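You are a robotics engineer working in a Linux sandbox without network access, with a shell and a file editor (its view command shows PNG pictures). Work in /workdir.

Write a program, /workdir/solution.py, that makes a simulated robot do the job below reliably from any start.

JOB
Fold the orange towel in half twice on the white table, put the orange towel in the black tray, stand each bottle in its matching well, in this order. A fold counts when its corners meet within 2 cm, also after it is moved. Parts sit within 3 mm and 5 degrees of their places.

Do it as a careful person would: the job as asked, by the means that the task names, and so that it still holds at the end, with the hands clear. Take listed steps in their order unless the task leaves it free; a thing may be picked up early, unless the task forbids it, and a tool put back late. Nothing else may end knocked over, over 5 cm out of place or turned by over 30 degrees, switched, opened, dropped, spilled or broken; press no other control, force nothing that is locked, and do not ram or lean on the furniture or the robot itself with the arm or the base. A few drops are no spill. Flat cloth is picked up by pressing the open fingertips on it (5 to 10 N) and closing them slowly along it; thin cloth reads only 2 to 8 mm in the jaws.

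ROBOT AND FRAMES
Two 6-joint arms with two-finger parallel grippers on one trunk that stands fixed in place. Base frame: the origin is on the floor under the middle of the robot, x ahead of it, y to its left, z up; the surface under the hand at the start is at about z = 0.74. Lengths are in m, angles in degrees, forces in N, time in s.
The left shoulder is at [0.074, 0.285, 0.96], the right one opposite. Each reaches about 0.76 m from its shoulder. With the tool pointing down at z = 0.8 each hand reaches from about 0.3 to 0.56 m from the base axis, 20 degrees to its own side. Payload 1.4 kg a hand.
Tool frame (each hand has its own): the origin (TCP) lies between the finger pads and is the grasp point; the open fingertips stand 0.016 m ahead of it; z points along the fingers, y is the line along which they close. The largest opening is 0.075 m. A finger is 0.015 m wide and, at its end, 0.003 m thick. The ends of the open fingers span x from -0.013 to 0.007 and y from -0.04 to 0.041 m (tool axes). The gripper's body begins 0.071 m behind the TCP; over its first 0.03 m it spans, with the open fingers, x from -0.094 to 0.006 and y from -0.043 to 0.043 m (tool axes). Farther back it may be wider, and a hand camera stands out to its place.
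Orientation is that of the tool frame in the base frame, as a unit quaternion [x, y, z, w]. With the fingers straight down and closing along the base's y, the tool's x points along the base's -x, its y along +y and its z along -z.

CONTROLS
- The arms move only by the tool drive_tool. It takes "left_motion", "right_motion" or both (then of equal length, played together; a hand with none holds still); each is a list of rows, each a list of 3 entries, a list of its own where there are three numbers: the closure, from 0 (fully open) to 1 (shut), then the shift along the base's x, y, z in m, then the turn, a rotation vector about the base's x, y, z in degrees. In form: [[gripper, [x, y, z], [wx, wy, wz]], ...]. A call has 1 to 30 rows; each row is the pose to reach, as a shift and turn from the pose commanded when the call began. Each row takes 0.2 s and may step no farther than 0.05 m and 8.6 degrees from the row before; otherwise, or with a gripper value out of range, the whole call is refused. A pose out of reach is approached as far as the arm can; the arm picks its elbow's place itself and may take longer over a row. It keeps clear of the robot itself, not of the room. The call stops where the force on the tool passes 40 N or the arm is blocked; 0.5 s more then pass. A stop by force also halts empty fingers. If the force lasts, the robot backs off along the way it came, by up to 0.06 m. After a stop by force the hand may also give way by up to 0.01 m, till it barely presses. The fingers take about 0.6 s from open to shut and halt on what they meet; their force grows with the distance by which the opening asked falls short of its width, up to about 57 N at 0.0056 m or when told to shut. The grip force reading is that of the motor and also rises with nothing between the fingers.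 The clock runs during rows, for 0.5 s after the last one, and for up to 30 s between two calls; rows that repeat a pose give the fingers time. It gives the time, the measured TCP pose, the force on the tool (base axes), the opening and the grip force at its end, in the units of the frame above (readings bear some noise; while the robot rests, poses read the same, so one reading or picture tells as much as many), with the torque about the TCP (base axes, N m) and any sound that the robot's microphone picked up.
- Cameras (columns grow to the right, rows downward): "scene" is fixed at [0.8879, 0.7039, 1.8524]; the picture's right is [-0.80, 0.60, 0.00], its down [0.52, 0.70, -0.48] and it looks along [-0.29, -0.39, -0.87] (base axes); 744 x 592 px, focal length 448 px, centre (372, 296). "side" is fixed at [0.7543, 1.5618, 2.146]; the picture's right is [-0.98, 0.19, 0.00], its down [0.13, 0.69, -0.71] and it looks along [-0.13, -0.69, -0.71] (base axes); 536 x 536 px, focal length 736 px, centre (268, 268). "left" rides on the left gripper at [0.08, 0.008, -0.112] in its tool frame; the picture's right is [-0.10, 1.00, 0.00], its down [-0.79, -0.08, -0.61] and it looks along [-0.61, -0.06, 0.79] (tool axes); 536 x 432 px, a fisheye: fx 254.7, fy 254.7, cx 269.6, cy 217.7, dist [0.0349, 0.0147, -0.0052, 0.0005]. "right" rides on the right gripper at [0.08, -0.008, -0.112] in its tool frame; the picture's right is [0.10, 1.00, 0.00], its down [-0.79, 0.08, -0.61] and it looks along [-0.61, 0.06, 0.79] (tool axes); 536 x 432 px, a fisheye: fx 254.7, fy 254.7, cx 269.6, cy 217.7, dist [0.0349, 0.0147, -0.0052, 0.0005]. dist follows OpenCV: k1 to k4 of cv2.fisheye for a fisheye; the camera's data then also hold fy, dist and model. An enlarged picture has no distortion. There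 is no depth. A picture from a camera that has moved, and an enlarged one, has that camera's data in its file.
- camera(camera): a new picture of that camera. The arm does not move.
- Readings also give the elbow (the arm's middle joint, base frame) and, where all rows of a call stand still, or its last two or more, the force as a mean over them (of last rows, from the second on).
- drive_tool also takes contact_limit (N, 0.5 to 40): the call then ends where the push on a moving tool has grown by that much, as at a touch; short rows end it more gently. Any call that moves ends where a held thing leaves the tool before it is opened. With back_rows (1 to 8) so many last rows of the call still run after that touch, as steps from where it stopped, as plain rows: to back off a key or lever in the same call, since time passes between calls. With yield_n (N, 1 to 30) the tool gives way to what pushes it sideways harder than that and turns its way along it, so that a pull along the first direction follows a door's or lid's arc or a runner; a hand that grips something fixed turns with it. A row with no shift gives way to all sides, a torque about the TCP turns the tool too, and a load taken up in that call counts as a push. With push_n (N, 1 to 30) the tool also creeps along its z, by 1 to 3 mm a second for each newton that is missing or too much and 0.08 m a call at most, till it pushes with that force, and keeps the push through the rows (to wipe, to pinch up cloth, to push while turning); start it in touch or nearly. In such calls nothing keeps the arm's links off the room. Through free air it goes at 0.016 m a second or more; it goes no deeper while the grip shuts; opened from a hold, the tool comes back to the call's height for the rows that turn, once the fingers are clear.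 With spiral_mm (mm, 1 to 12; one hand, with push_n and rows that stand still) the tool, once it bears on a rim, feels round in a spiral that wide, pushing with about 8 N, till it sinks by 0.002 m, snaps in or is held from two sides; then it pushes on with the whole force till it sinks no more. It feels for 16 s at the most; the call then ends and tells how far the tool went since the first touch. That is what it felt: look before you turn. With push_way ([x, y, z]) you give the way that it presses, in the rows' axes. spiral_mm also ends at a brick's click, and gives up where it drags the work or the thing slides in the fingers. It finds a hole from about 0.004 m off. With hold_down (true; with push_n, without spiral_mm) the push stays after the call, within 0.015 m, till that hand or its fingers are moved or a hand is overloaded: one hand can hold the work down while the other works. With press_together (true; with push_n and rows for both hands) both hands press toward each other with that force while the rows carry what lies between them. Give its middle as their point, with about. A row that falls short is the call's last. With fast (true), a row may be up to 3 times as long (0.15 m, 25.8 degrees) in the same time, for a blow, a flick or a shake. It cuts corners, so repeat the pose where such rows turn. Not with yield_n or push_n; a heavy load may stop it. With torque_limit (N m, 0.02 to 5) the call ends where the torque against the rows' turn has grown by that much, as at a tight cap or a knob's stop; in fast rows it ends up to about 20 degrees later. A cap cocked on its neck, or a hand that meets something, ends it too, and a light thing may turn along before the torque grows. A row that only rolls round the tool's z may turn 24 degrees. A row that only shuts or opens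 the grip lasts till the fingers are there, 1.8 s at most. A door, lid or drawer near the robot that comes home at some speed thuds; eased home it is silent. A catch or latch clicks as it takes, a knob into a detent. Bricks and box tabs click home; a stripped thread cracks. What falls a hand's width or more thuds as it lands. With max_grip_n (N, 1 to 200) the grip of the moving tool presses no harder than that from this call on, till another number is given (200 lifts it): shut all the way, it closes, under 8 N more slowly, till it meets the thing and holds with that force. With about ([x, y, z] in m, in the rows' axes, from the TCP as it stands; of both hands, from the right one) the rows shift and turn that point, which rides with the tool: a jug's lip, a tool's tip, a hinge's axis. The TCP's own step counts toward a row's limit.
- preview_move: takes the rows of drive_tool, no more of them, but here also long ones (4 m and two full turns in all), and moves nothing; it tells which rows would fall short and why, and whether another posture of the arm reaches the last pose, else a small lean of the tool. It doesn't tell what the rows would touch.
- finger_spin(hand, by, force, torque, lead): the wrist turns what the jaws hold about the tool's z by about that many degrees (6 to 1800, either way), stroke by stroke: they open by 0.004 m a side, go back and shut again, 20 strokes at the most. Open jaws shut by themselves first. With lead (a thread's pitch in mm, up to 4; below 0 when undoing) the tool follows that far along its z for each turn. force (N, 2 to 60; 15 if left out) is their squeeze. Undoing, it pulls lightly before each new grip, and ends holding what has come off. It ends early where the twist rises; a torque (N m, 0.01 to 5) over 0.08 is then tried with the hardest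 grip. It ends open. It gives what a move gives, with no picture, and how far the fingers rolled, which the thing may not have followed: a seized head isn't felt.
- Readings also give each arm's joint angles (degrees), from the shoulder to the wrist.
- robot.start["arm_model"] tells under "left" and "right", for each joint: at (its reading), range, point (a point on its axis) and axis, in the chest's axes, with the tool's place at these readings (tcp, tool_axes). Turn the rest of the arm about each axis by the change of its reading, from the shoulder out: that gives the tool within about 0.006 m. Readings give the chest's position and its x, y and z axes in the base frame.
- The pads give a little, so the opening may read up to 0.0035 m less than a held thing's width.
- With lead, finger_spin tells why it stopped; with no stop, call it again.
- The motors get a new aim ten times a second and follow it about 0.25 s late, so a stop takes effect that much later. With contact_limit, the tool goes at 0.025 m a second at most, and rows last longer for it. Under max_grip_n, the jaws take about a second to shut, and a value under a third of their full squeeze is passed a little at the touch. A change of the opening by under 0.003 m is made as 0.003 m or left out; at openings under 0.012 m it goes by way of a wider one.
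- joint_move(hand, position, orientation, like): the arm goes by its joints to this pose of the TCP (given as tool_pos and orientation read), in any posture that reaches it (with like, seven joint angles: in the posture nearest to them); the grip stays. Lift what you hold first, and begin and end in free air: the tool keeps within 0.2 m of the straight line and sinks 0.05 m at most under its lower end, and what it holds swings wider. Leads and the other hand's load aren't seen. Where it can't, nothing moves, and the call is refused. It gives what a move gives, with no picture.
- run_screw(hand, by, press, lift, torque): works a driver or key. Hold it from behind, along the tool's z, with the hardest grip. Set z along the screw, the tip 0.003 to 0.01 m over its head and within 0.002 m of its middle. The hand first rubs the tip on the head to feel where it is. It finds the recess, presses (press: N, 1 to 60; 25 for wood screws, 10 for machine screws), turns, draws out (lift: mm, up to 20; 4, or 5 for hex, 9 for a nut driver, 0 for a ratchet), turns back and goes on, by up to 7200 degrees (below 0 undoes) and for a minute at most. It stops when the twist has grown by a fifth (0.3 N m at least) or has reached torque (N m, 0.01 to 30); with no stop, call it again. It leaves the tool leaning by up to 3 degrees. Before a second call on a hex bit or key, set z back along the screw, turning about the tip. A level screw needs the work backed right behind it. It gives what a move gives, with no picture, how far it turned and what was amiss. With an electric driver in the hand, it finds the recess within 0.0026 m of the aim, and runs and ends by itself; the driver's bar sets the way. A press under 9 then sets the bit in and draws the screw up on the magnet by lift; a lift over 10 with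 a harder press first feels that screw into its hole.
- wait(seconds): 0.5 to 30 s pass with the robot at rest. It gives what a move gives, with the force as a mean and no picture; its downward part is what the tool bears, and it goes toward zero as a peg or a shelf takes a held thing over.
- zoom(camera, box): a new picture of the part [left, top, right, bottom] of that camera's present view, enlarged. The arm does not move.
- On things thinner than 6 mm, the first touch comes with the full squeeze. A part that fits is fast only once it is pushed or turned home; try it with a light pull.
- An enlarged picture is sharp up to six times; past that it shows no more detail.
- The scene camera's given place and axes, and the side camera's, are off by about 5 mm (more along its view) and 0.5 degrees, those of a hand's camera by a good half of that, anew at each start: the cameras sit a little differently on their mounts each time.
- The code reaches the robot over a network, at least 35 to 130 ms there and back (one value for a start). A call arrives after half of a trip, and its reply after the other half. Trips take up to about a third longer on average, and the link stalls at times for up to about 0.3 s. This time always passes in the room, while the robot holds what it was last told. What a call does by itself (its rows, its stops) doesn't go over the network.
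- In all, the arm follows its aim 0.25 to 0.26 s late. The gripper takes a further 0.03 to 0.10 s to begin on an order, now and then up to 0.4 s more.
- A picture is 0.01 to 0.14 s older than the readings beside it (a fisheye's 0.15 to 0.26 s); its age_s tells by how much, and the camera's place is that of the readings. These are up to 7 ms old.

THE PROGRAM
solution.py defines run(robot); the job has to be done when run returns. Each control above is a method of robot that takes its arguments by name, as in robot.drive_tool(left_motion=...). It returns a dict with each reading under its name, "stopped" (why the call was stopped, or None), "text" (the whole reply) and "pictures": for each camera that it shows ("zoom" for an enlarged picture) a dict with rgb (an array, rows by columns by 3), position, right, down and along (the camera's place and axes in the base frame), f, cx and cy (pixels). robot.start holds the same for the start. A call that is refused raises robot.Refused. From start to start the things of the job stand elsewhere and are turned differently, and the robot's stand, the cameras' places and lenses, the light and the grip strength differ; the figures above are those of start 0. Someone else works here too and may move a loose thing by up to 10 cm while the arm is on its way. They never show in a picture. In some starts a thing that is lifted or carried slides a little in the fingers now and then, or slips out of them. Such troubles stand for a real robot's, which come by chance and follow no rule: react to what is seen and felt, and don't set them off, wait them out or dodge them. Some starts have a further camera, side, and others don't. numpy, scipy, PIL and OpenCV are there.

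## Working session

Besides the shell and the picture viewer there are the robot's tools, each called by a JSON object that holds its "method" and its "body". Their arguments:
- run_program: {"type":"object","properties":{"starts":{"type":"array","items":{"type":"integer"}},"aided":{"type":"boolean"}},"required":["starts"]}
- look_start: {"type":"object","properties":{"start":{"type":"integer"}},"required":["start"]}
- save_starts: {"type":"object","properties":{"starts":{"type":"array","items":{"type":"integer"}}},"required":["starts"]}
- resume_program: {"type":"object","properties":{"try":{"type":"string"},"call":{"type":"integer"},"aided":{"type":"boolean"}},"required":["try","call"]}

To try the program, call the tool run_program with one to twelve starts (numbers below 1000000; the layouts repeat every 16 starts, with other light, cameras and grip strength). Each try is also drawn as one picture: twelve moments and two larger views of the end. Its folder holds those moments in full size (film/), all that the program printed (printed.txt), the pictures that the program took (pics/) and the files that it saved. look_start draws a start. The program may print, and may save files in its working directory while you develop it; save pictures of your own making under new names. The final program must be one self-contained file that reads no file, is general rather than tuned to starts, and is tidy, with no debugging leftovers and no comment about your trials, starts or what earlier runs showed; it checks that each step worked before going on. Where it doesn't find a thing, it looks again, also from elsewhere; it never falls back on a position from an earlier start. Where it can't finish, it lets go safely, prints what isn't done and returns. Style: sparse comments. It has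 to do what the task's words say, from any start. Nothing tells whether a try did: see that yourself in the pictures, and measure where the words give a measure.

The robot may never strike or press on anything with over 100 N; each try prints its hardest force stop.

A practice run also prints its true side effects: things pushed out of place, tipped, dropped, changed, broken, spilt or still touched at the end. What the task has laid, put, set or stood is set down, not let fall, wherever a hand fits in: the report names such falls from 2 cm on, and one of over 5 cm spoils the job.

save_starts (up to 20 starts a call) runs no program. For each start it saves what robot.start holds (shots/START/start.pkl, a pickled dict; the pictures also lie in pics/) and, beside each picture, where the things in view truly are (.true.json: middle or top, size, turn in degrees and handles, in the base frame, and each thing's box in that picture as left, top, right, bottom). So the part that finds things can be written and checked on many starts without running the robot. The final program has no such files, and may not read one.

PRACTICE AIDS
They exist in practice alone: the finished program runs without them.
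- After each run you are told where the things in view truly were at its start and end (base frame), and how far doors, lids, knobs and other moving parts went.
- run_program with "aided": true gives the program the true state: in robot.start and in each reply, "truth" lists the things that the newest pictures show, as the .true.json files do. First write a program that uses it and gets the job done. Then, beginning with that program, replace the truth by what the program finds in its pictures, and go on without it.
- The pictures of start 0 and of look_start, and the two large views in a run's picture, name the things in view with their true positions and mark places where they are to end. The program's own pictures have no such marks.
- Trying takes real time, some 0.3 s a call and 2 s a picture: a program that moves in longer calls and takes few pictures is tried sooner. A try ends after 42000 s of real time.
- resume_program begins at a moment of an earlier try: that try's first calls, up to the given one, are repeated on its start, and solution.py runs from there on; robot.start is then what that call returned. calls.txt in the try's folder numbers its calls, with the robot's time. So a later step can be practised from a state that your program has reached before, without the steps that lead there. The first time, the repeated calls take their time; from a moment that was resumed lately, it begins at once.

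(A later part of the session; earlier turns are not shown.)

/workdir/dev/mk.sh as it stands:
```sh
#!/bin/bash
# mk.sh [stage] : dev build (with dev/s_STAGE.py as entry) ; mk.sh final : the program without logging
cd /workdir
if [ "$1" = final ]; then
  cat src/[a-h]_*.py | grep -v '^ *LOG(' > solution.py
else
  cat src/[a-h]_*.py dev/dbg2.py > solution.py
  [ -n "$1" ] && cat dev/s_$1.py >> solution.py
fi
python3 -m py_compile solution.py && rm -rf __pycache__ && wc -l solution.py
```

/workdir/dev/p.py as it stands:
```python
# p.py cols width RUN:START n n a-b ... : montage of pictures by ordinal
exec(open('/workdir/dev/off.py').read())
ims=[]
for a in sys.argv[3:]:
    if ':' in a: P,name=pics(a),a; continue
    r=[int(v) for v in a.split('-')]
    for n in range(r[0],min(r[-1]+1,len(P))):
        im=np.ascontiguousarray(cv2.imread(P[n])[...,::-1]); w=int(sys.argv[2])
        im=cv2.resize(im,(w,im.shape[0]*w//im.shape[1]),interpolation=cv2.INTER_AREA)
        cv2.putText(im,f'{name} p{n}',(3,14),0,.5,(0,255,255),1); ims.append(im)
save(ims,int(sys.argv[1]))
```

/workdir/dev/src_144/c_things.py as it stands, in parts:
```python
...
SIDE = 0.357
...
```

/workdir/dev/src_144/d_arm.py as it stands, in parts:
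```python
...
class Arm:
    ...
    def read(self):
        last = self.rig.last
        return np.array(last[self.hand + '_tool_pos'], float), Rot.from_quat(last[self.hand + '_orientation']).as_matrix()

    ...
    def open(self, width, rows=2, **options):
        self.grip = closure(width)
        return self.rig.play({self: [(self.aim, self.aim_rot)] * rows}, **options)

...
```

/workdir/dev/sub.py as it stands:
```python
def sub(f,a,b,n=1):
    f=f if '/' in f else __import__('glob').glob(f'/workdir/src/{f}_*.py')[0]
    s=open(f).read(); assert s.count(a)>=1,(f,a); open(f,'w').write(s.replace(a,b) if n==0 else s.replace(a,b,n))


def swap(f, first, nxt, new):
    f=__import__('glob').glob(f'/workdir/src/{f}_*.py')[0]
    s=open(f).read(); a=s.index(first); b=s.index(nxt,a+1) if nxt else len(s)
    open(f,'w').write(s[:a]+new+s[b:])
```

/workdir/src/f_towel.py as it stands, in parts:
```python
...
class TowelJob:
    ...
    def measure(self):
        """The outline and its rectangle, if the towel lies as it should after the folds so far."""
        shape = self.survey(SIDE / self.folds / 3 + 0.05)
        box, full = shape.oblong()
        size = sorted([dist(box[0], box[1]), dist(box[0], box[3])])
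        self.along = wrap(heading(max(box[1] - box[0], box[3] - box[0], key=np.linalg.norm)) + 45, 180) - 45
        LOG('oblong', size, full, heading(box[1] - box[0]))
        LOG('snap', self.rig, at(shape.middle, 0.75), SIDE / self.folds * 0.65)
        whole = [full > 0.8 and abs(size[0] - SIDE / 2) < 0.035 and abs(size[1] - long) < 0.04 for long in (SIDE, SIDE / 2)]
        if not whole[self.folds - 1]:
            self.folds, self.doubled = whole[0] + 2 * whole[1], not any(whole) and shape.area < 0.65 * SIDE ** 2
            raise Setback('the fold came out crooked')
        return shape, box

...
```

View /tmp/m.png

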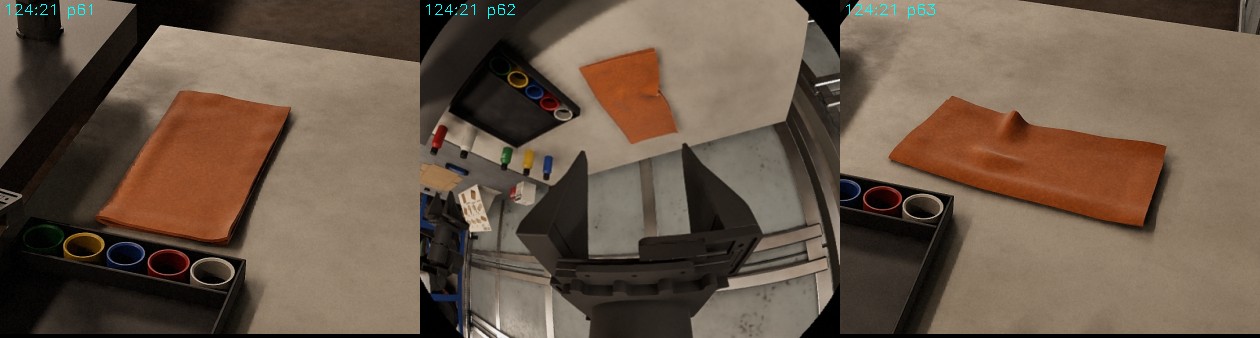

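```bash
cd /workdir && python3 - <<'E'
exec(open('dev/sub.py').read())
sub('f', "abs(size[1] - long) < 0.04 for long in (SIDE, SIDE / 2)]", "abs(size[1] - long) < 0.025 + long / 12 for long in (SIDE, SIDE / 2)]")
E
bash dev/mk.sh && rm -rf dev/src_145 && cp -r src dev/src_145
```

```text
2118 solution.py
```

{"method": "run_program", "body": {"starts": [160,161,162,163,164,165,166,167,168,169,170,171], "aided": true}}

```text
start 160: the program ran to its end; ended at 681 s after 482 calls; force stops 0; side effects: none; picture: runs/145_start160/film.png
truly, at the start (base frame, m): orange towel middle [0.423, 0.229, 0.76], its own corners [[0.398, 0.278, 0.743], [0.293, 0.218, 0.743], [0.557, 0.095, 0.746], [0.434, 0.325, 0.747]], 35% lying open; white table top [0.55, 0.065, 0.74], turned -90.0 degrees; black tray top [0.37, -0.158, 0.744], turned -90.0 degrees; glaze bottle middle [0.266, -0.332, 0.795], turned 4.0 degrees; polish bottle middle [0.383, -0.345, 0.795], turned -53.0 degrees; sealant bottle middle [0.661, -0.224, 0.79], turned -32.0 degrees; compound bottle middle [0.274, -0.435, 0.79], turned 103.0 degrees; wax bottle middle [0.682, -0.352, 0.785], turned -171.0 degrees; black tray middle [0.37, -0.125, 0.755], turned -90.0 degrees
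truly, at the end (base frame, m): orange towel middle [0.363, -0.156, 0.756], its own corners [[0.273, -0.086, 0.764], [0.273, -0.071, 0.758], [0.279, -0.073, 0.753], [0.277, -0.074, 0.747]], 26% lying open; white table top [0.55, 0.065, 0.74], turned -90.0 degrees; black tray top [0.37, -0.158, 0.744], turned -90.0 degrees; glaze bottle middle [0.478, -0.007, 0.799], turned 113.0 degrees; polish bottle middle [0.424, -0.006, 0.799], turned -3.0 degrees; sealant bottle middle [0.37, -0.004, 0.794], turned 2.0 degrees; compound bottle middle [0.315, -0.006, 0.794], turned 152.0 degrees; wax bottle middle [0.263, -0.005, 0.789], turned -91.0 degrees; black tray middle [0.37, -0.125, 0.755], turned -90.0 degrees
Done.

start 161: the program ran to its end; ended at 1109 s after 761 calls; force stops 0; side effects: none; picture: runs/145_start161/film.png
truly, at the start (base frame, m): orange towel middle [0.506, 0.284, 0.761], its own corners [[0.497, 0.341, 0.743], [0.38, 0.297, 0.743], [0.609, 0.182, 0.745], [0.541, 0.387, 0.744]], 31% lying open; white table top [0.6, 0.065, 0.74], turned -90.0 degrees; black tray top [0.42, -0.158, 0.744], turned -90.0 degrees; glaze bottle middle [0.331, -0.355, 0.795], turned 174.0 degrees; polish bottle middle [0.449, -0.423, 0.795], turned 26.0 degrees; sealant bottle middle [0.375, -0.418, 0.79], turned -113.0 degrees; compound bottle middle [0.449, -0.331, 0.79], turned 153.0 degrees; wax bottle middle [0.698, -0.322, 0.785], turned 121.0 degrees; black tray middle [0.42, -0.125, 0.755], turned -90.0 degrees; timing belt middle [0.48, -0.785, 0.751], turned 0.0 degrees
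truly, at the end (base frame, m): orange towel middle [0.417, -0.152, 0.757], its own corners [[0.336, -0.058, 0.758], [0.339, -0.062, 0.753], [0.334, -0.067, 0.75], [0.351, -0.068, 0.775]], 25% lying open; white table top [0.6, 0.065, 0.74], turned -90.0 degrees; black tray top [0.42, -0.158, 0.744], turned -90.0 degrees; glaze bottle middle [0.529, -0.006, 0.799], turned -117.0 degrees; polish bottle middle [0.474, -0.006, 0.799], turned 56.0 degrees; sealant bottle middle [0.419, -0.006, 0.794], turned -93.0 degrees; compound bottle middle [0.365, -0.006, 0.794], turned 143.0 degrees; wax bottle middle [0.312, -0.006, 0.789], turned 171.0 degrees; black tray middle [0.42, -0.125, 0.755], turned -90.0 degrees
Done.

start 162: the program ran to its end; ended at 1122 s after 776 calls; force stops 0; side effects: none; picture: runs/145_start162/film.png
truly, at the start (base frame, m): orange towel middle [0.401, 0.299, 0.761], its own corners [[0.381, 0.376, 0.743], [0.305, 0.28, 0.743], [0.555, 0.202, 0.746], [0.42, 0.399, 0.753]], 31% lying open; white table top [0.5, 0.165, 0.74], turned -90.0 degrees; black tray top [0.32, -0.058, 0.744], turned -90.0 degrees; glaze bottle middle [0.23, -0.24, 0.795], turned -153.0 degrees; polish bottle middle [0.319, -0.304, 0.795], turned 35.0 degrees; sealant bottle middle [0.592, -0.2, 0.79], turned -62.0 degrees; compound bottle middle [0.459, -0.337, 0.79], turned 74.0 degrees; wax bottle middle [0.611, -0.043, 0.785], turned -3.0 degrees; black tray middle [0.32, -0.025, 0.755], turned -90.0 degrees
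truly, at the end (base frame, m): orange towel middle [0.323, -0.052, 0.756], its own corners [[0.246, 0.041, 0.761], [0.245, 0.041, 0.755], [0.243, 0.042, 0.747], [0.242, 0.028, 0.768]], 26% lying open; white table top [0.5, 0.165, 0.74], turned -90.0 degrees; black tray top [0.32, -0.058, 0.744], turned -90.0 degrees; glaze bottle middle [0.429, 0.095, 0.799], turned -11.0 degrees; polish bottle middle [0.373, 0.094, 0.799], turned 25.0 degrees; sealant bottle middle [0.32, 0.093, 0.794], turned -43.0 degrees; compound bottle middle [0.266, 0.094, 0.794], turned -6.0 degrees; wax bottle middle [0.213, 0.094, 0.789], turned 127.0 degrees; timing belt middle [0.38, -0.685, 0.751], turned 0.0 degrees
Done.

start 163: the program ran to its end; ended at 615 s after 424 calls; force stops 0; side effects: none; picture: runs/145_start163/film.png
truly, at the start (base frame, m): orange towel middle [0.486, 0.254, 0.76], its own corners [[0.396, 0.308, 0.743], [0.38, 0.19, 0.743], [0.67, 0.215, 0.745], [0.472, 0.356, 0.745]], 33% lying open; white table top [0.6, 0.065, 0.74], turned -90.0 degrees; black tray top [0.42, -0.158, 0.744], turned -90.0 degrees; glaze bottle middle [0.506, -0.456, 0.795], turned -60.0 degrees; polish bottle middle [0.4, -0.483, 0.795], turned 138.0 degrees; sealant bottle middle [0.682, -0.286, 0.79], turned 160.0 degrees; compound bottle middle [0.368, -0.352, 0.79], turned 158.0 degrees; wax bottle middle [0.59, -0.333, 0.785], turned 37.0 degrees; black tray middle [0.42, -0.125, 0.755], turned -90.0 degrees
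truly, at the end (base frame, m): orange towel middle [0.416, -0.135, 0.756], its own corners [[0.332, -0.043, 0.763], [0.333, -0.048, 0.756], [0.334, -0.049, 0.75], [0.333, -0.057, 0.769]], 26% lying open; white table top [0.6, 0.065, 0.74], turned -90.0 degrees; black tray top [0.42, -0.158, 0.744], turned -90.0 degrees; glaze bottle middle [0.529, -0.005, 0.799], turned -7.0 degrees; polish bottle middle [0.473, -0.005, 0.799], turned 176.0 degrees; sealant bottle middle [0.421, -0.005, 0.794], turned 178.0 degrees; compound bottle middle [0.365, -0.006, 0.794], turned 168.0 degrees; wax bottle middle [0.312, -0.004, 0.789], turned 87.0 degrees; black tray middle [0.42, -0.125, 0.755], turned -90.0 degrees
truly, parts that move: brown kit box lid flap turns from 90 (shut) to 0 (open) degrees: 0 at the start, 0 to 0 on the way, 0 at the end
Done.

start 164: the program ran to its end; ended at 815 s after 585 calls; force stops 0; side effects: none; picture: runs/145_start164/film.png
truly, at the start (base frame, m): orange towel middle [0.543, 0.242, 0.76], its own corners [[0.516, 0.29, 0.743], [0.416, 0.228, 0.743], [0.679, 0.143, 0.745], [0.58, 0.362, 0.744]], 34% lying open; white table top [0.65, 0.015, 0.74], turned -90.0 degrees; black tray top [0.47, -0.208, 0.744], turned -90.0 degrees; glaze bottle middle [0.37, -0.38, 0.795], turned -150.0 degrees; polish bottle middle [0.534, -0.501, 0.795], turned -34.0 degrees; sealant bottle middle [0.709, -0.353, 0.79], turned -66.0 degrees; compound bottle middle [0.383, -0.514, 0.79], turned -171.0 degrees; wax bottle middle [0.491, -0.424, 0.785], turned 53.0 degrees; black tray middle [0.47, -0.175, 0.755], turned -90.0 degrees
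truly, at the end (base frame, m): orange towel middle [0.467, -0.19, 0.756], its own corners [[0.378, -0.107, 0.758], [0.375, -0.111, 0.754], [0.376, -0.117, 0.748], [0.377, -0.118, 0.769]], 26% lying open; white table top [0.65, 0.015, 0.74], turned -90.0 degrees; black tray top [0.47, -0.208, 0.744], turned -90.0 degrees; glaze bottle middle [0.579, -0.056, 0.799], turned -110.0 degrees; polish bottle middle [0.523, -0.056, 0.799], turned -14.0 degrees; sealant bottle middle [0.47, -0.055, 0.794], turned -64.0 degrees; compound bottle middle [0.415, -0.056, 0.794], turned -131.0 degrees; wax bottle middle [0.363, -0.056, 0.789], turned 74.0 degrees; black tray middle [0.47, -0.175, 0.755], turned -90.0 degrees
truly, parts that move: brown kit box lid flap turns from 90 (shut) to 0 (open) degrees: 0 at the start, 0 to 0 on the way, 0 at the end
Done.

start 165: the program ran to its end; ended at 817 s after 610 calls; force stops 0; side effects: none; picture: runs/145_start165/film.png
truly, at the start (base frame, m): orange towel middle [0.368, 0.237, 0.761], its own corners [[0.336, 0.307, 0.743], [0.251, 0.215, 0.743], [0.524, 0.147, 0.746], [0.394, 0.35, 0.746]], 30% lying open; white table top [0.5, 0.015, 0.74], turned -90.0 degrees; black tray top [0.32, -0.208, 0.744], turned -90.0 degrees; glaze bottle middle [0.296, -0.411, 0.795], turned -22.0 degrees; polish bottle middle [0.202, -0.495, 0.795], turned -43.0 degrees; sealant bottle middle [0.614, -0.326, 0.79], turned 104.0 degrees; compound bottle middle [0.535, -0.356, 0.79], turned 24.0 degrees; wax bottle middle [0.464, -0.414, 0.785], turned -93.0 degrees; black tray middle [0.32, -0.175, 0.755], turned -90.0 degrees; timing belt middle [0.38, -0.835, 0.751], turned 0.0 degrees; brown kit box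 lid flap middle [0.335, -0.941, 0.741], turned to 0.0 degrees (shut 90.0, open 0.0)
truly, at the end (base frame, m): orange towel middle [0.319, -0.199, 0.756], its own corners [[0.241, -0.105, 0.757], [0.237, -0.107, 0.751], [0.234, -0.117, 0.747], [0.242, -0.113, 0.768]], 26% lying open; white table top [0.5, 0.015, 0.74], turned -90.0 degrees; black tray top [0.323, -0.212, 0.744], turned -91.0 degrees; glaze bottle middle [0.434, -0.062, 0.799], turned -32.0 degrees; polish bottle middle [0.309, 0.083, 0.795], turned 162.0 degrees; sealant bottle middle [0.325, -0.058, 0.794], turned -164.0 degrees; compound bottle middle [0.272, -0.058, 0.794], turned 134.0 degrees; wax bottle middle [0.218, -0.057, 0.789], turned 27.0 degrees; black tray middle [0.324, -0.179, 0.755], turned -91.0 degrees
truly, parts that move: brown kit box lid flap turns from 90 (shut) to 0 (open) degrees: 0 at the start, 0 to 0 on the way, 0 at the end
Not done: stand the red bottle in its well

start 166: the program ran to its end; ended at 569 s after 425 calls; force stops 0; side effects: none; picture: runs/145_start166/film.png
truly, at the start (base frame, m): orange towel middle [0.469, 0.289, 0.76], its own corners [[0.447, 0.352, 0.743], [0.341, 0.279, 0.743], [0.599, 0.153, 0.746], [0.488, 0.399, 0.746]], 35% lying open; white table top [0.6, 0.065, 0.74], turned -90.0 degrees; black tray top [0.42, -0.158, 0.744], turned -90.0 degrees; glaze bottle middle [0.252, -0.382, 0.795], turned -143.0 degrees; polish bottle middle [0.349, -0.343, 0.795], turned -166.0 degrees; sealant bottle middle [0.665, -0.273, 0.79], turned 138.0 degrees; compound bottle middle [0.419, -0.407, 0.79], turned -111.0 degrees; wax bottle middle [0.562, -0.37, 0.785], turned 127.0 degrees; black tray middle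 [0.42, -0.125, 0.755], turned -90.0 degrees
truly, at the end (base frame, m): orange towel middle [0.421, -0.155, 0.756], its own corners [[0.347, -0.057, 0.757], [0.343, -0.062, 0.752], [0.341, -0.067, 0.747], [0.349, -0.07, 0.771]], 26% lying open; white table top [0.6, 0.065, 0.74], turned -90.0 degrees; black tray top [0.42, -0.158, 0.744], turned -90.0 degrees; glaze bottle middle [0.527, -0.006, 0.799], turned 167.0 degrees; polish bottle middle [0.474, -0.007, 0.799], turned -156.0 degrees; sealant bottle middle [0.421, -0.006, 0.794], turned 149.0 degrees; compound bottle middle [0.366, -0.007, 0.794], turned -91.0 degrees; wax bottle middle [0.313, -0.006, 0.789], turned 27.0 degrees; black tray middle [0.42, -0.125, 0.755], turned -90.0 degrees
Done.

start 167: the program ran to its end; ended at 646 s after 444 calls; force stops 0; side effects: none; picture: runs/145_start167/film.png
truly, at the start (base frame, m): orange towel middle [0.398, 0.407, 0.759], its own corners [[0.324, 0.462, 0.743], [0.294, 0.348, 0.743], [0.573, 0.357, 0.745], [0.408, 0.523, 0.743]], 31% lying open; white table top [0.55, 0.115, 0.74], turned -90.0 degrees; black tray top [0.37, -0.108, 0.744], turned -90.0 degrees; glaze bottle middle [0.327, -0.305, 0.795], turned 20.0 degrees; polish bottle middle [0.395, -0.37, 0.795], turned 10.0 degrees; sealant bottle middle [0.257, -0.414, 0.79], turned 83.0 degrees; compound bottle middle [0.481, -0.403, 0.79], turned 16.0 degrees; wax bottle middle [0.638, -0.307, 0.785], turned 86.0 degrees; black tray middle [0.37, -0.075, 0.755], turned -90.0 degrees; timing belt middle [0.43, -0.735, 0.751], turned 0.0 degrees; brown kit box lid flap middle [0.385, -0.841, 0.741], turned to 0.0 degrees (shut 90.0, open 0.0)
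truly, at the end (base frame, m): orange towel middle [0.372, -0.107, 0.757], its own corners [[0.288, -0.02, 0.76], [0.294, -0.021, 0.755], [0.288, -0.021, 0.75], [0.288, -0.026, 0.769]], 26% lying open; white table top [0.55, 0.115, 0.74], turned -90.0 degrees; black tray top [0.37, -0.108, 0.744], turned -90.0 degrees; glaze bottle middle [0.479, 0.044, 0.799], turned 30.0 degrees; polish bottle middle [0.423, 0.044, 0.799], turned 20.0 degrees; sealant bottle middle [0.369, 0.044, 0.794], turned 164.0 degrees; compound bottle middle [0.316, 0.043, 0.794], turned 27.0 degrees; wax bottle middle [0.262, 0.044, 0.789], turned -113.0 degrees; timing belt middle [0.43, -0.735, 0.751], turned 0.0 degrees; black tray middle [0.37, -0.075, 0.755], turned -90.0 degrees
truly, parts that move: brown kit box lid flap turns from 90 (shut) to 0 (open) degrees: 0 at the start, 0 to 0 on the way, 0 at the end
Done.

start 168: the program ran to its end; ended at 648 s after 457 calls; force stops 0; side effects: none; picture: runs/145_start168/film.png
truly, at the start (base frame, m): orange towel middle [0.514, 0.331, 0.757], its own corners [[0.42, 0.381, 0.743], [0.425, 0.267, 0.743], [0.696, 0.282, 0.746], [0.507, 0.446, 0.744]], 37% lying open; white table top [0.6, 0.165, 0.74], turned -90.0 degrees; black tray top [0.42, -0.058, 0.744], turned -90.0 degrees; glaze bottle middle [0.317, -0.303, 0.795], turned -42.0 degrees; polish bottle middle [0.559, -0.305, 0.795], turned 73.0 degrees; sealant bottle middle [0.497, -0.231, 0.79], turned 166.0 degrees; compound bottle middle [0.666, -0.306, 0.79], turned -68.0 degrees; wax bottle middle [0.35, -0.231, 0.785], turned 157.0 degrees; black tray middle [0.42, -0.025, 0.755], turned -90.0 degrees; timing belt middle [0.48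, -0.685, 0.751], turned 0.0 degrees; brown kit box lid flap middle [0.435, -0.791, 0.741], turned to 0.0 degrees (shut 90.0, open 0.0)
truly, at the end (base frame, m): orange towel middle [0.402, -0.066, 0.757], its own corners [[0.312, 0.019, 0.756], [0.305, 0.0, 0.755], [0.31, 0.001, 0.749], [0.301, -0.006, 0.768]], 27% lying open; white table top [0.6, 0.165, 0.74], turned -90.0 degrees; black tray top [0.42, -0.058, 0.744], turned -90.0 degrees; glaze bottle middle [0.53, 0.096, 0.799], turned -61.0 degrees; polish bottle middle [0.475, 0.096, 0.799], turned 83.0 degrees; sealant bottle middle [0.422, 0.095, 0.794], turned 156.0 degrees; compound bottle middle [0.367, 0.096, 0.794], turned -37.0 degrees; wax bottle middle [0.313, 0.094, 0.789], turned 147.0 degrees; timing belt middle [0.48, -0.685, 0.751], turned 0.0 degrees
truly, parts that move: brown kit box lid flap turns from 90 (shut) to 0 (open) degrees: 0 at the start, 0 to 0 on the way, 0 at the end
Done.

start 169: the program ran to its end; ended at 697 s after 474 calls; force stops 0; side effects: none; picture: runs/145_start169/film.png
truly, at the start (base frame, m): orange towel middle [0.547, 0.208, 0.759], its own corners [[0.536, 0.275, 0.744], [0.444, 0.197, 0.743], [0.683, 0.078, 0.745], [0.569, 0.313, 0.745]], 33% lying open; white table top [0.65, 0.015, 0.74], turned -90.0 degrees; black tray top [0.47, -0.208, 0.744], turned -90.0 degrees; glaze bottle middle [0.366, -0.401, 0.795], turned -32.0 degrees; polish bottle middle [0.578, -0.475, 0.795], turned -21.0 degrees; sealant bottle middle [0.5, -0.46, 0.79], turned -180.0 degrees; compound bottle middle [0.461, -0.383, 0.79], turned -35.0 degrees; wax bottle middle [0.689, -0.463, 0.785], turned 178.0 degrees; black tray middle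 [0.47, -0.175, 0.755], turned -90.0 degrees
truly, at the end (base frame, m): orange towel middle [0.473, -0.208, 0.757], its own corners [[0.401, -0.11, 0.759], [0.396, -0.113, 0.755], [0.397, -0.115, 0.748], [0.404, -0.122, 0.77]], 26% lying open; white table top [0.65, 0.015, 0.74], turned -90.0 degrees; black tray top [0.47, -0.208, 0.744], turned -90.0 degrees; glaze bottle middle [0.579, -0.056, 0.799], turned 19.0 degrees; polish bottle middle [0.524, -0.056, 0.799], turned -23.0 degrees; sealant bottle middle [0.47, -0.056, 0.794], turned -148.0 degrees; compound bottle middle [0.415, -0.055, 0.794], turned -25.0 degrees; wax bottle middle [0.363, -0.055, 0.789], turned -151.0 degrees; black tray middle [0.47, -0.175, 0.755], turned -90.0 degrees
Done.

start 170: the program ran to its end; ended at 645 s after 474 calls; force stops 0; side effects: none; picture: runs/145_start170/film.png
truly, at the start (base frame, m): orange towel middle [0.391, 0.441, 0.758], its own corners [[0.297, 0.494, 0.743], [0.282, 0.376, 0.743], [0.572, 0.387, 0.745], [0.384, 0.566, 0.743]], 36% lying open; white table top [0.5, 0.165, 0.74], turned -90.0 degrees; black tray top [0.32, -0.058, 0.744], turned -90.0 degrees; glaze bottle middle [0.537, -0.105, 0.795], turned 32.0 degrees; polish bottle middle [0.228, -0.286, 0.795], turned -157.0 degrees; sealant bottle middle [0.314, -0.278, 0.79], turned -179.0 degrees; compound bottle middle [0.374, -0.335, 0.79], turned 69.0 degrees; wax bottle middle [0.691, -0.154, 0.785], turned -141.0 degrees; black tray middle [0.32, -0.025, 0.755], turned -90.0 degrees; timing belt middle [0.38, -0.685, 0.751], turned 0.0 degrees; brown kit box lid flap middle [0.335, -0.791, 0.741], turned to 0.0 degrees (shut 90.0, open 0.0)
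truly, at the end (base frame, m): orange towel middle [0.314, -0.059, 0.757], its own corners [[0.238, 0.034, 0.759], [0.229, 0.025, 0.756], [0.228, 0.025, 0.75], [0.235, 0.024, 0.769]], 27% lying open; white table top [0.5, 0.165, 0.74], turned -90.0 degrees; black tray top [0.32, -0.058, 0.744], turned -90.0 degrees; glaze bottle middle [0.428, 0.094, 0.799], turned 62.0 degrees; polish bottle middle [0.373, 0.094, 0.799], turned 63.0 degrees; sealant bottle middle [0.32, 0.094, 0.794], turned 170.0 degrees; compound bottle middle [0.265, 0.094, 0.794], turned 58.0 degrees; wax bottle middle [0.212, 0.095, 0.789], turned 0.0 degrees; timing belt middle [0.38, -0.685, 0.751], turned 0.0 degrees
truly, parts that move: brown kit box lid flap turns from 90 (shut) to 0 (open) degrees: 0 at the start, 0 to 0 on the way, 0 at the end
Done.

start 171: the program ran to its end; ended at 628 s after 434 calls; force stops 0; side effects: none; picture: runs/145_start171/film.png
truly, at the start (base frame, m): orange towel middle [0.482, 0.33, 0.759], its own corners [[0.441, 0.406, 0.744], [0.368, 0.296, 0.743], [0.646, 0.242, 0.745], [0.479, 0.433, 0.747]], 32% lying open; white table top [0.65, 0.115, 0.74], turned -90.0 degrees; black tray top [0.47, -0.108, 0.744], turned -90.0 degrees; glaze bottle middle [0.496, -0.403, 0.795], turned -163.0 degrees; polish bottle middle [0.49, -0.294, 0.795], turned -110.0 degrees; sealant bottle middle [0.338, -0.301, 0.79], turned 148.0 degrees; compound bottle middle [0.413, -0.314, 0.79], turned 54.0 degrees; wax bottle middle [0.42, -0.432, 0.785], turned 91.0 degrees; black tray middle [0.47, -0.075, 0.755], turned -90.0 degrees; timing belt middle [0.53, -0.735, 0.751], turned 0.0 degrees; brown kit box lid flap middle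 [0.485, -0.841, 0.741], turned to 0.0 degrees (shut 90.0, open 0.0); brown kit box left lid wing middle [0.374, -0.943, 0.741], turned to 0.0 degrees (shut 90.0, open 0.0)
truly, at the end (base frame, m): orange towel middle [0.465, -0.111, 0.757], its own corners [[0.374, -0.029, 0.757], [0.38, -0.032, 0.752], [0.371, -0.037, 0.748], [0.377, -0.037, 0.771]], 26% lying open; white table top [0.65, 0.115, 0.74], turned -90.0 degrees; black tray top [0.471, -0.108, 0.744], turned -90.0 degrees; glaze bottle middle [0.58, 0.044, 0.799], turned -122.0 degrees; polish bottle middle [0.526, 0.045, 0.799], turned -139.0 degrees; sealant bottle middle [0.472, 0.045, 0.794], turned 178.0 degrees; compound bottle middle [0.416, 0.044, 0.794], turned 55.0 degrees; wax bottle middle [0.363, 0.044, 0.789], turned 111.0 degrees
truly, parts that move: brown kit box lid flap turns from 90 (shut) to 0 (open) degrees: 0 at the start, 0 to 0 on the way, 0 at the end; brown kit box left lid wing turns from 90 (shut) to 0 (open) degrees: 0 at the start, 0 to 0 on the way, 0 at the end
Done.
```

```bash
cd /workdir && python3 dev/f2.py 145; python3 dev/f1.py 145; grep -c setback runs/145_start*/log.txt | paste -sd' '; grep -h "setback\|traymoved" runs/145_start*/log.txt | sed -E 's/^\[[^]]*\] //' | sort | uniq -c | sort -rn | head -30
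```

```text
145:160  10 |   5, -4   2,  2  -4, -2 || 15 |   1, -2   3,  4 -12,  4 | 086 -16 69 setbacks 0 ['0.9355']
145:161  21 |  11, -4  14,  2   9,-19 || 18 |   5, -5   9, -2  -1,-17 | 109 -15 67 setbacks 1 ['0.9069']
145:162  14 |   2,  2   8, -2  -4,  5 || 14 |  -1, -2  -1, -3 -14,  1 | 092 -7 73 setbacks 1 ['0.9328']
145:163  17 |   5,  2   8,  3  -7, -4 || 14 |   1,  1   6,  2  -8,  1 | 076 -12 70 setbacks 0 ['0.9097']
145:164   9 |   8, -1   8, -4   0,  1 || 11 |   6,  1  10, -2  -1, -1 | 084 -14 71 setbacks 0 ['0.9154']
145:165  12 |   8, -4   7,-10   3, -3 || 14 |  10, -3  12, -7   4, -8 | 095 -19 66 setbacks 0 ['0.9260']
145:166  10 |   7, -0  10, -2   4, -4 || 13 |   5, -2  10, -6  -3, -8 | 092 -15 71 setbacks 0 ['0.9055']
145:167   9 |   4, -5   2,  1  -3,  1 ||  8 |   0, -6   1,  0  -5, -0 | 087 -12 69 setbacks 1 ['0.9419']
145:168  27 | -24,  4 -24, 13 -24, 11 || 27 | -18,  3 -20,  8 -25, 11 | 089 -5 71 setbacks 0 ['0.8930']
145:169   9 |   8,  3   8, -0   1, -4 || 12 |   2,  0   5, -5  -7, -8 | 087 -15 72 setbacks 0 ['0.9199']
145:170  14 |   1, -0   9,-10  -1, -5 || 13 |   0, -1   9,-10  -1, -7 | 090 -9 72 setbacks 2 ['0.9111']
145:171  12 |   6,-10   6, -3  -0, -8 || 10 |   5, -9   7, -3  -1, -6 | 092 -6 72 setbacks 0 ['0.9262']
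table mean [ 3. -2.  5. -1. -2. -3.] sd [9. 4. 9. 6. 8. 7.]
tray mean [ 1. -2.  4. -2. -6. -3.] sd [7. 3. 8. 5. 8. 7.]
145:160 tilt  32  -1 ins 27 23 shut   9  10 w 5.4 10.6 | held  -48   -3  25   -51  -15  13 | R   -4   -3   5  L    3  -15   9 z 743.0 744.0 head 92.9 seen 91.8 
145:161 tilt  24  -1 ins 27 22 shut   5  10 w 4.5 5.1 | held  -46  -16  12   -45  -36  20 | R   -2  -10   5  L   18  -21  13 z 749.0 743.0 head 92.4 seen 95.7 
145:162 tilt  32  -1 ins 26 22 shut   6   8 w 4.3 5.4 | held  -46   -3  15   -54  -16  33 | R   -1   -2  15  L    1  -10   5 z 743.0 743.0 head 84.2 seen 88.2 
145:163 tilt  16  -1 ins 26 23 shut   7   9 w 4.2 4.6 | held  -44   -7  13   -52   -9  17 | R    1   -6   8  L   -2  -11  10 z 748.0 743.0 head 85.2 seen 90.1 
145:164 tilt  24  -1 ins 26 22 shut  10   8 w 4.6 4.6 | held  -49  -15   9   -55  -16  16 | R   -2   -9   5  L   -3  -16  11 z 749.0 743.0 head 86.6 seen 90.6 
145:165 tilt   3  -1 ins 23 25 shut   7   2 w 4.4 4.4 | held  -48   -6  15   -51   -8  12 | R   -4   -5  13  L  -13  -11   9 z 743.0 743.0 head 87.4 seen 88.7 
145:166 tilt   7  -1 ins 26 22 shut   7   8 w 4.4 4.2 | held  -49   -9  15   -49  -13  15 | R   -2   -5  12  L    3  -12  12 z 745.0 744.0 head 92.6 seen 91.7 
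145:167 tilt  24  -1 ins 27 22 shut  10  11 w 4.1 4.3 | held  -50   -3  11   -49  -14  18 | R   -5    0   5  L    4  -13   9 z 749.0 744.0 head 91.1 seen 92.2 
145:168 tilt  32  -1 ins 28 22 shut   7  13 w 5.6 4.6 | held  -52   -2   3   -55  -10  21 | R    4    2  14  L   -5   -9  12 z 749.0 743.0 head 88.4 seen 89.0 
145:169 tilt  -1  -1 ins 22 22 shut   4  -1 w 4.8 4.5 | held  -49  -11  14   -50  -12  17 | R   -2   -7  17  L    3  -12  13 z 745.0 743.0 head 92.3 seen 90.4 
145:170 tilt  32  -1 ins 27 22 shut   7  10 w 4.3 4.3 | held  -46   -5   6   -48  -11  22 | R   -1    1   8  L    3  -11   9 z 749.0 743.0 head 91.0 seen 92.0 
145:171 tilt  32  -1 ins 28 22 shut  13  13 w 4.2 5.7 | held  -56   -7  11   -57  -12  12 | R  -10   -5   8  L    4  -17  12 z 745.0 744.0 head 91.2 seen 91.6 N
runs/145_start160/log.txt:2 runs/145_start161/log.txt:1 runs/145_start162/log.txt:1 runs/145_start163/log.txt:0 runs/145_start164/log.txt:0 runs/145_start165/log.txt:7 runs/145_start166/log.txt:1 runs/145_start167/log.txt:2 runs/145_start168/log.txt:1 runs/145_start169/log.txt:0 runs/145_start170/log.txt:2 runs/145_start171/log.txt:0
      5 setback there is no room to move the red bottle
      3 setback the towel is not where it was
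      2 setback the red bottle is not where it was
      1 traymoved [ 4. -4.  0.]
      1 setback there is no room to move the white bottle
      1 setback the yellow bottle is not where it was
      1 setback the white bottle left the fingers
      1 setback the towel is out of reach
      1 setback the red bottle would not go into its well
      1 setback the fingers did not catch the towel
      1 setback the blue bottle is not where it was
```

```bash
cd /workdir && awk '/stage bottles/,0' runs/145_start165/log.txt | grep -v "spot\|inspect\|lower\|regard\|straddle" | cut -c1-190 | head -90
```

```text
[274 p73] stage bottles
[280 p75] plan green True 0.0151 0.0142 ((-100.0000 20.0000) (20.0000 20.0000)) [ 0.2141 -0.0515  0.744 ] [0. 0. 1.]
[283 p76] hover green [ 2.9  1.4 -1.7] [0.0107 0.0129 0.9999] [ 2.6 -0.7 -2.3]
[290 p78] route 0.4111 23 0.0894
[293 p79] sight (0.8816 0.8400 85) [ -1.6  37.9 -50.7] [0.9706 0.4175] true [  2.8  37.  -48. ] 2
[296 p80] sight (0.7451 0.7451 59) [  1.4  -2.2 -16.3] [ 1.1548 -0.315 ] true [  1.8  -2.  -13. ] 3
[299 p81] sight (0.8302 0.8333 56) [  2.1  -1.8 -15.6] [ 1.407  -0.3425] true [  2.8  -1.  -13. ] 2
[302 p82] sight (0.7500 0.7321 62) [  0.4   1.3 -15.5] [ 1.38   -0.3581] true [  1.8   2.  -14. ] 2
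[310 p82] sunk 0.0255
[312 p82] plan blue True 0.0158 0.0158 ((-0.0000 25.0000) (40.0000 25.0000)) [ 0.3213 -0.0494  0.744 ] [0. 0. 1.]
[315 p83] hover blue [11.2 -0.5 -5.7] [0.004  0.0056 1.    ] [ 1.5  0.7 -3.5]
[319 p84] route 0.3829 22 0.0924
[322 p85] sight (0.9560 0.9779 150) [  7.2  40.8 -50. ] [-0.5521 -0.7059] true [ 11.  41. -50.] 1
[325 p86] sight (0.9474 0.9828 187) [  1.6  -0.6 -18.2] [ 0.6329 -0.2059] true [  4.   1. -19.] 1
[328 p87] sight (0.9559 0.9883 184) [ -0.6   1.7 -18.5] [ 0.7388 -0.1405] true [  2.   3. -19.] 1
[331 p88] sight (0.9700 0.9885 188) [ -1.2  -0.4 -17.7] [ 0.8446 -0.2068] true [  2.   1. -18.] 1
[338 p88] sunk 0.0273
[340 p88] plan yellow True 0.0150 0.0108 ((-110.0386 9.5929) (-0.0000 10.0000)) [ 0.2677 -0.0504  0.744 ] [0. 0. 1.]
[343 p89] hover yellow [-5.2  1.9 -2.8] [0.0167 0.0077 0.9998] [ 0.8 -1.1 -3.6]
[347 p90] route 0.3768 21 0.0933
[350 p91] sight (0.8222 0.8791 98) [ -0.8  34.3 -52. ] [ 0.6116 -0.0908] true [  4.4  35.  -52. ] 2
[353 p92] sight (0.8522 0.9315 80) [  1.3   2.8 -16.6] [ 1.1748 -0.5364] true [  4.4   3.  -15. ] 2
[356 p93] sight (0.8833 0.8919 83) [ -0.4   1.5 -15.3] [ 1.2718 -0.9857] true [  2.4   1.  -16. ] 2
[359 p94] sight (0.8667 0.9067 82) [ -0.1  -0.6 -16.7] [ 1.1045 -0.9706] true [  2.4  -1.  -16. ] 2
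[366 p94] sunk 0.0260
[368 p94] plan red True 0.0157 0.0158 ((-100.0000 10.0000) (40.0000 10.0000)) [ 0.3749 -0.0483  0.744 ] [0. 0. 1.]
[371 p95] hover red [-0.2 -0.5  2.6] [0.0278 0.0091 0.9996] [ 2.6  0.5 -1.1]
[375 p96] route 0.4533 26 0.0841
[378 p97] sight (0.9286 0.9281 64) [  1.8  40.  -49.2] [ 1.0934 -1.1679] true [  5.6  41.  -51. ] 2
[381 p98] sight (0.9167 1.0000 86) [  4.   -1.3 -16.5] [ 0.6727 -0.9759] true [  5.6  -1.  -18. ] 2
[384 p99] sight (0.9341 1.0000 83) [ -1.1  -1.2 -17.1] [ 1.0636 -0.9408] true [  0.6   0.  -18. ] 2
[387 p100] sight (0.9157 1.0000 85) [ -0.3   0.4 -17. ] [ 1.3171 -0.9155] true [  1.6   1.  -18. ] 2
[394 p100] sunk 0.0282
[396 p100] plan white True 0.0158 0.0137 ((-20.0000 5.0000) (-30.0000 5.0000)) [ 0.4285 -0.0473  0.744 ] [0. 0. 1.]
[399 p101] hover white [ 5.7 -1.3  0.8] [0.0099 0.0106 0.9999] [ 1.8  0.3 -2.8]
[403 p102] route 0.3468 20 0.0875
[406 p103] sight (0.9742 1.0000 98) [  1.9  38.1 -53. ] [0.3836 0.1136] true [  5.2  38.  -52. ] 0
[409 p104] sight (0.9520 0.9590 65) [  4.3  -2.  -15.5] [0.3906 0.104 ] true [  5.2  -2.  -15. ] 1
[412 p105] sight (0.9444 1.0000 70) [  0.9  -1.9 -15.8] [-0.0625  0.3948] true [  1.2  -2.  -15. ] 1
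[415 p106] sight (0.9531 1.0000 72) [ -1.6   1.2 -15.3] [ 0.0511 -0.1754] true [ -0.8   1.  -15. ] 1
[418 p107] sight (0.9612 1.0000 71) [ -0.8   1.6 -15.3] [-0.2056 -0.2653] true [ -0.8   1.  -15. ] 1
[425 p107] sunk 0.0261
[444 p113] plan blue True 0.0072 0.0056 ((-1.1072 13.7437) (50.0000 5.0000)) [ 0.2917 -0.0486  0.744 ] [0. 0. 1.]
[447 p114] hover blue [  2.2   8.4 -14.3] [-0.0041 -0.016   0.9999] [ 1.9  0.1 -2.9]
[454 p116] route 0.1040 11 0.0694
[457 p117] sight (0.7436 0.9000 35) [ 32.5  43.9 -49. ] [-0.0556  0.0922] true [ 36.  38. -47.] 1
[460 p118] sight (1.0000 1.0000 53) [  2.1  -5.1 -22.4] [-0.3451  0.4826] true [  3.  -6. -18.] 1
[463 p119] sight (0.9783 1.0000 54) [ -1.    0.5 -19.7] [-0.763   0.1513] true [  0.  -1. -16.] 1
[470 p119] sunk 0.0191
[472 p119] plan red True 0.0148 0.0157 ((0.2654 6.1393) (40.0000 10.0000)) [ 0.3452 -0.0456  0.744 ] [0. 0. 1.]
[475 p120] traymoved [ 4. -4.  0.]
[475 p120] hover red [-9.3 -0.7 -1.9] [ 0.2811 -0.0219  0.9594] [ 1.9 -1.4 -5. ]
[479 p121] route 0.0448 10 0.0736
[482 p122] sight (0.6724 0.6951 94) [ 16.4  10.1 -48.3] [10.2  7.9] true [ 38.7  30.  -49. ] 15
[485 p123] sight (0.6870 0.6582 91) [ -4.   -5.1 -18.5] [0.6302 0.8294] true [  8.7   7.  -26. ] 4
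[488 p124] sight (0.6325 0.6842 89) [  1.   -0.6 -21.2] [0.9525 1.2419] true [ 14.7  12.  -27. ] 4
[493 p124] sunk 0.0079
[496 p125] sight (0.9432 0.9540 59) [ 12.3  45.7 -46.5] [1.1566 1.051 ] true [ 17.7  46.  -47. ] 3
[499 p126] sight (0.9400 0.9388 64) [ -2.9  -0.1 -18.1] [1.3051 1.2024] true [ -0.3   1.  -19. ] 2
[502 p127] sight (0.9400 0.9388 64) [ -1.2  -1.1 -19.8] [1.4 1.6] true [  2.7   0.  -21. ] 2
[505 p128] sight (0.9255 0.9468 59) [  1.1   1.  -19. ] [1.3 1.5] true [  4.7   2.  -19. ] 2
[508 p128] sunk -0.0052
[511 p129] sight (0.9444 0.9425 54) [  4.4  35.2 -39.3] [0.5695 1.02  ] true [  8.7  36.  -41. ] 1
[514 p130] sight (0.9394 0.9394 65) [ -4.   -0.3 -19.7] [1.3982 1.3903] true [ -0.3   1.  -20. ] 2
[517 p131] sight (0.9474 0.9490 64) [  0.5   0.4 -19.4] [1.387 1.365] true [  3.7   1.  -20. ] 2
[520 p131] sunk -0.0056
[523 p132] sight (0.9444 0.9425 53) [  4.   35.1 -39.8] [0.6393 1.0807] true [  7.7  36.  -40. ] 1
[526 p133] sight (0.9400 0.9495 66) [ -3.9   0.4 -19.9] [1.2508 1.1495] true [ -1.3   1.  -20. ] 2
[529 p134] sight (0.9479 0.9394 65) [ -0.    0.3 -18.9] [1.1669 1.1468] true [  2.7   1.  -19. ] 2
[532 p134] sunk -0.0074
[533 p134] setback the red bottle would not go into its well
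[533 p134] route 0.1929 12 -0.0058
[551 p138] plan red False 0.0028 0.0114 ((-72.9861 6.3173) (-123.0526 5.0000)) [ 0.4017 -0.4371  0.76  ] [-0.5454 -0.8382  0.    ]
[554 p139] setback the red bottle is not where it was
[565 p142] setback there is no room to move the red bottle
[576 p145] setback there is no room to move the red bottle
[584 p147] setback there is no room to move the red bottle
[598 p151] setback there is no room to move the red bottle
[606 p153] setback there is no room to move the red bottle
[610 p153] end 816.6000
```

```bash
cd /workdir && awk '/stage take2/,/stage stow/' runs/145_start168/log.txt | grep -v "raw" | cut -c1-190; echo; awk '/stage take2/,/stage stow/' runs/145_start164/log.txt | grep -v "raw" | cut -c1-190
```

```text
[189 p45] stage take2
[194 p46] hover right [ 0.4 -4.7]
[198 p47] touch right floor 0.7481 miss [-0.4 -3.7] False (-2.8000 -2.6000 6.6000)
[203 p48] touch right floor 0.7484 miss [-0.5889  0.8028] False (-0.8000 0.5000 4.1000)
[204 p48] shut right [4.9 7.4 6.1] (-1.7000 -1.6000 3.2000)
[205 p48] held right 0.0036
[209 p49] hover left [-9.1 -7.1]
[213 p50] touch left floor 0.7427 miss [-3.2  4.1] False (-1.3000 -0.1000 7.1000)
[218 p51] touch left floor 0.7428 miss [ 2.2 -1.1] False (-1.2000 -0.2000 6.1000)
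[219 p51] shut left [7.3 0.4 5. ] (-0.9000 0.7000 6.2000)
[220 p51] held left 0.0086
[220 p51] insets (0.0218 0.0276) 0.1768 87.4752 (27.0458 28.6606)
[221 p52] snap (376 346 761) (6 -6 29) (709 366 748) (-2 4 16)
[224 p53] snap (441 340 749) (-195 -4 204) (440 344 764) (-200 0 161)
[227 p54] lower right [0.4162 0.1786] (([0.4549 0.1794] 1.0000))
[229 p55] lower left [0.4162 0.3551] (([0.4466 0.3274] 0.0387) ([0.4233 0.3449] 0.0000))
[229 p55] edge 0.1547 95.1941
[233 p56] lower right [-5.6 -4.5] [ 6.2 -4.1 -1.6]
[235 p57] lower left [-5.7 11.2] [-6.3  4.3 -1. ]
[236 p57] tips (([-1.8 22.1 31.6] 0.0033 -7 27) ([-37.4 -25.7  21.4] 0.0073 -20 29))
[237 p58] snap ALL 53 (441 344 745) ((-2 10 8) (-52 -7 22) (-30 -13 40))
[242 p59] snap ALL 29 (460 348 744) ((-23 -1 1) (-25 8 9) (-29 5 25))
[244 p59] stage stow

[317 p66] stage take2
[322 p67] hover right [ 2.3 -3.7]
[326 p68] touch right floor 0.7487 miss [-0.1 -4.1] False (-4.5000 -4.5000 14.2000)
[331 p69] touch right floor 0.7491 miss [-0.0425  0.454 ] False (-2.1000 -1.8000 7.3000)
[332 p69] shut right [13.5 12.9 11.9] (0.1000 -0.8000 5.5000)
[333 p69] held right 0.0035
[337 p70] hover left [-9.2 -7.9]
[341 p71] touch left floor 0.7398 miss [-0.   5.3] False (-1.7000 0.8000 10.0000)
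[346 p72] touch left floor 0.7398 miss [ 1.6 -1.3] False (-2.4000 0.3000 7.7000)
[347 p72] call left  [17.1 -7.7 12.1] 3.9000 stopped in row 9 (left hand): the held thing left the tool; the commanded pose is now the measured one
[348 p72] shut left [14.3 -5.   8.5] (0.3000 0.3000 0.7000)
[349 p72] held left 0.0063
[349 p72] insets (0.0246 0.0303) 0.1744 88.4873 (28.0946 28.4583)
[350 p73] snap (378 203 764) (1 0 32) (687 229 748) (8 0 5)
[353 p74] snap (301 196 926) (5 0 30) (484 210 748) (7 1 5)
[356 p75] lower right [0.475  0.0376] (([0.5128 0.0434] 0.9766))
[358 p76] lower left [0.475  0.2117] (([0.49   0.2169] 0.6779))
[358 p76] edge 0.1750 97.4808
[362 p77] lower right [ 6.7 -0.9] [1.2 0.9 2.5]
[364 p78] lower left [-0.3  4.9] [ 2.8 -0.   1.5]
[365 p78] tips (([-3.1 29.1 36.6] 0.0035 -2 28) ([-35.  -32.3  22.2] 0.0063 -22 28))
[366 p79] snap ALL 41 (483 216 749) ((7 1 5) (-30 -16 16) (-11 -12 42))
[371 p80] snap ALL 10 (479 219 745) ((7 2 5) (9 0 11) (-1 0 24))
[373 p80] stage stow
```

```bash
cd /workdir && awk '/^\[42[5-9]|^\[43[0-9]|^\[44[0-7]/' runs/145_start165/log.txt | cut -c1-170 | head -60; python3 dev/p.py 3 500 145:165 107-112
```

```text
[425 p107] lower [  0.3   0.3 -41.4] [1.  0.8 3.5]
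[425 p107] sunk 0.0261
[438 p111] inspect green 0.8148 0.4501 [ 4.3 -7.4 -2.3]
[438 p111] inspect yellow 0.6200 0.1999 [-10.    1.8  -3.6]
[438 p111] inspect blue 0.6600 0.0000 [-8.3  7.7 -0.3]
[438 p111] inspect red 0.4600 0.0901 [0. 0. 0.]
[438 p111] inspect white 0.5400 0.1861 [-0.3 -1.8 -2.5]
[441 p112] spot green True 1.0000 0.7258 0.0000 foot [ 335.6 -138.5  765.2] err [130.3 -81.9  20.7]
[441 p112] spot green True 1.0000 1.0000 0.0000 foot [367.4 -56.6 758.2] err [160.3   4.5  13.7]
[441 p112] spot green True 1.0000 0.9677 0.0000 foot [435.5 -39.3 744.3] err [224.   17.9   0.3]
[441 p112] spot green True 0.9448 0.9677 0.0000 foot [316.7 -58.9 759.4] err [104.6  -1.4  15.4]
[441 p112] spot green True 0.9417 0.7200 0.0000 foot [ 744.3 -582.4  745.6] err [ 532.2 -525.6    1.6]
[441 p112] spot green False 1.0000 0.8958 0.0000 foot [412.2 -44.2 764.6] err [159.3  30.  -16.7]
[441 p112] spot green False 1.0000 0.9355 0.0000 foot [396.  -87.4 771.1] err [140.4 -38.9 -10.2]
[441 p112] spot green False 0.9509 0.4839 0.0000 foot [532.7  59.7 761. ] err [288.8  84.9 -28. ]
[441 p112] spot green False 0.9089 0.8065 0.0000 foot [478.  -32.7 749.7] err [228.2  45.9 -27.6]
[441 p112] spot yellow True 0.9954 0.9839 0.0000 foot [429.8 -46.1 741.2] err [164.6  10.1  -2.8]
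[441 p112] spot yellow True 0.9591 0.9839 0.0000 foot [414.6 -62.4 763.8] err [149.2  -7.   19.8]
[441 p112] spot yellow True 0.9467 0.7400 0.0006 foot [ 729.4 -576.8  747.4] err [ 463.1 -520.3    3.4]
[441 p112] spot yellow False 1.0109 0.7097 0.0073 foot [504.6  37.1 739.3] err [191.8  82.8 -40.5]
[441 p112] spot yellow False 1.0000 0.7097 0.0015 foot [ 430.8 -294.   797.6] err [ 116.2 -249.3    0.3]
[441 p112] spot yellow False 0.9887 0.9184 0.0000 foot [407.4 -79.  783.3] err [104.7  10.7  -6.3]
[441 p112] spot yellow False 0.9810 0.7959 0.0000 foot [439.3  -7.8 751.6] err [124.6  57.8 -35.8]
[441 p112] spot yellow False 0.9781 0.8548 0.0000 foot [410.  -96.2 786.5] err [ 94.2 -44.2  -8.8]
[441 p112] spot blue True 1.6294 1.0000 1.0000 foot [322.9 -53.5 759.1] err [-3.7 -5.1 14.4]
[441 p112] spot red True 1.9720 1.0000 1.0000 foot [363.3 -62.8 754.3] err [-9.2 -6.4 10.3]
[441 p112] spot white True 1.7827 0.9310 0.9968 foot [422.2 -59.7 758.1] err [-9.9 -6.4 13.7]
[441 p112] spot white True 1.6538 0.9630 0.9717 foot [430.8 -45.2 734. ] err [  3.5  11.3 -10. ]
[444 p113] spot green True 1.6801 0.9839 0.8876 foot [215.2 -52.7 751.5] err [2.  0.3 7.3]
[444 p113] spot yellow True 1.7118 1.0000 1.0000 foot [265.1 -61.7 761.9] err [-4.  -8.7 17.7]
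[444 p113] plan blue True 0.0072 0.0056 ((-1.1072 13.7437) (50.0000 5.0000)) [ 0.2917 -0.0486  0.744 ] [0. 0. 1.]
[447 p114] spot blue True 1.5628 1.0000 0.9290 foot [325.1 -45.1 744.8] err [3.9 9.1 0.8]
[447 p114] spot red True 1.5143 0.9348 0.9491 foot [370.8 -49.  743.9] err [ 0.8  9.8 -0.2]
[447 p114] spot red True 1.3457 0.9815 0.4906 foot [395.2 -53.  751.7] err [37.4  8.3  5.1]
[447 p114] spot white True 1.2024 0.9722 0.5905 foot [433.8 -47.7 740.1] err [ 7.  11.7 -4. ]
[447 p114] spot white True 0.9524 0.9737 0.5864 foot [443.3 -46.7 734.5] err [16.5 13.  -9.6]
[447 p114] spot green True 1.6817 0.8776 0.0000 foot [241.9 -84.2 761.3] err [ 31.3 -26.1  17.2]
[447 p114] spot green True 1.5492 0.9333 0.9524 foot [216.8 -50.5 753.3] err [4.4 5.6 9.3]
[447 p114] spot yellow True 1.9322 0.9839 0.9855 foot [268.  -49.4 749.1] err [2.  6.1 5.1]
[447 p114] hover blue [  2.2   8.4 -14.3] [-0.0041 -0.016   0.9999] [ 1.9  0.1 -2.9]
```

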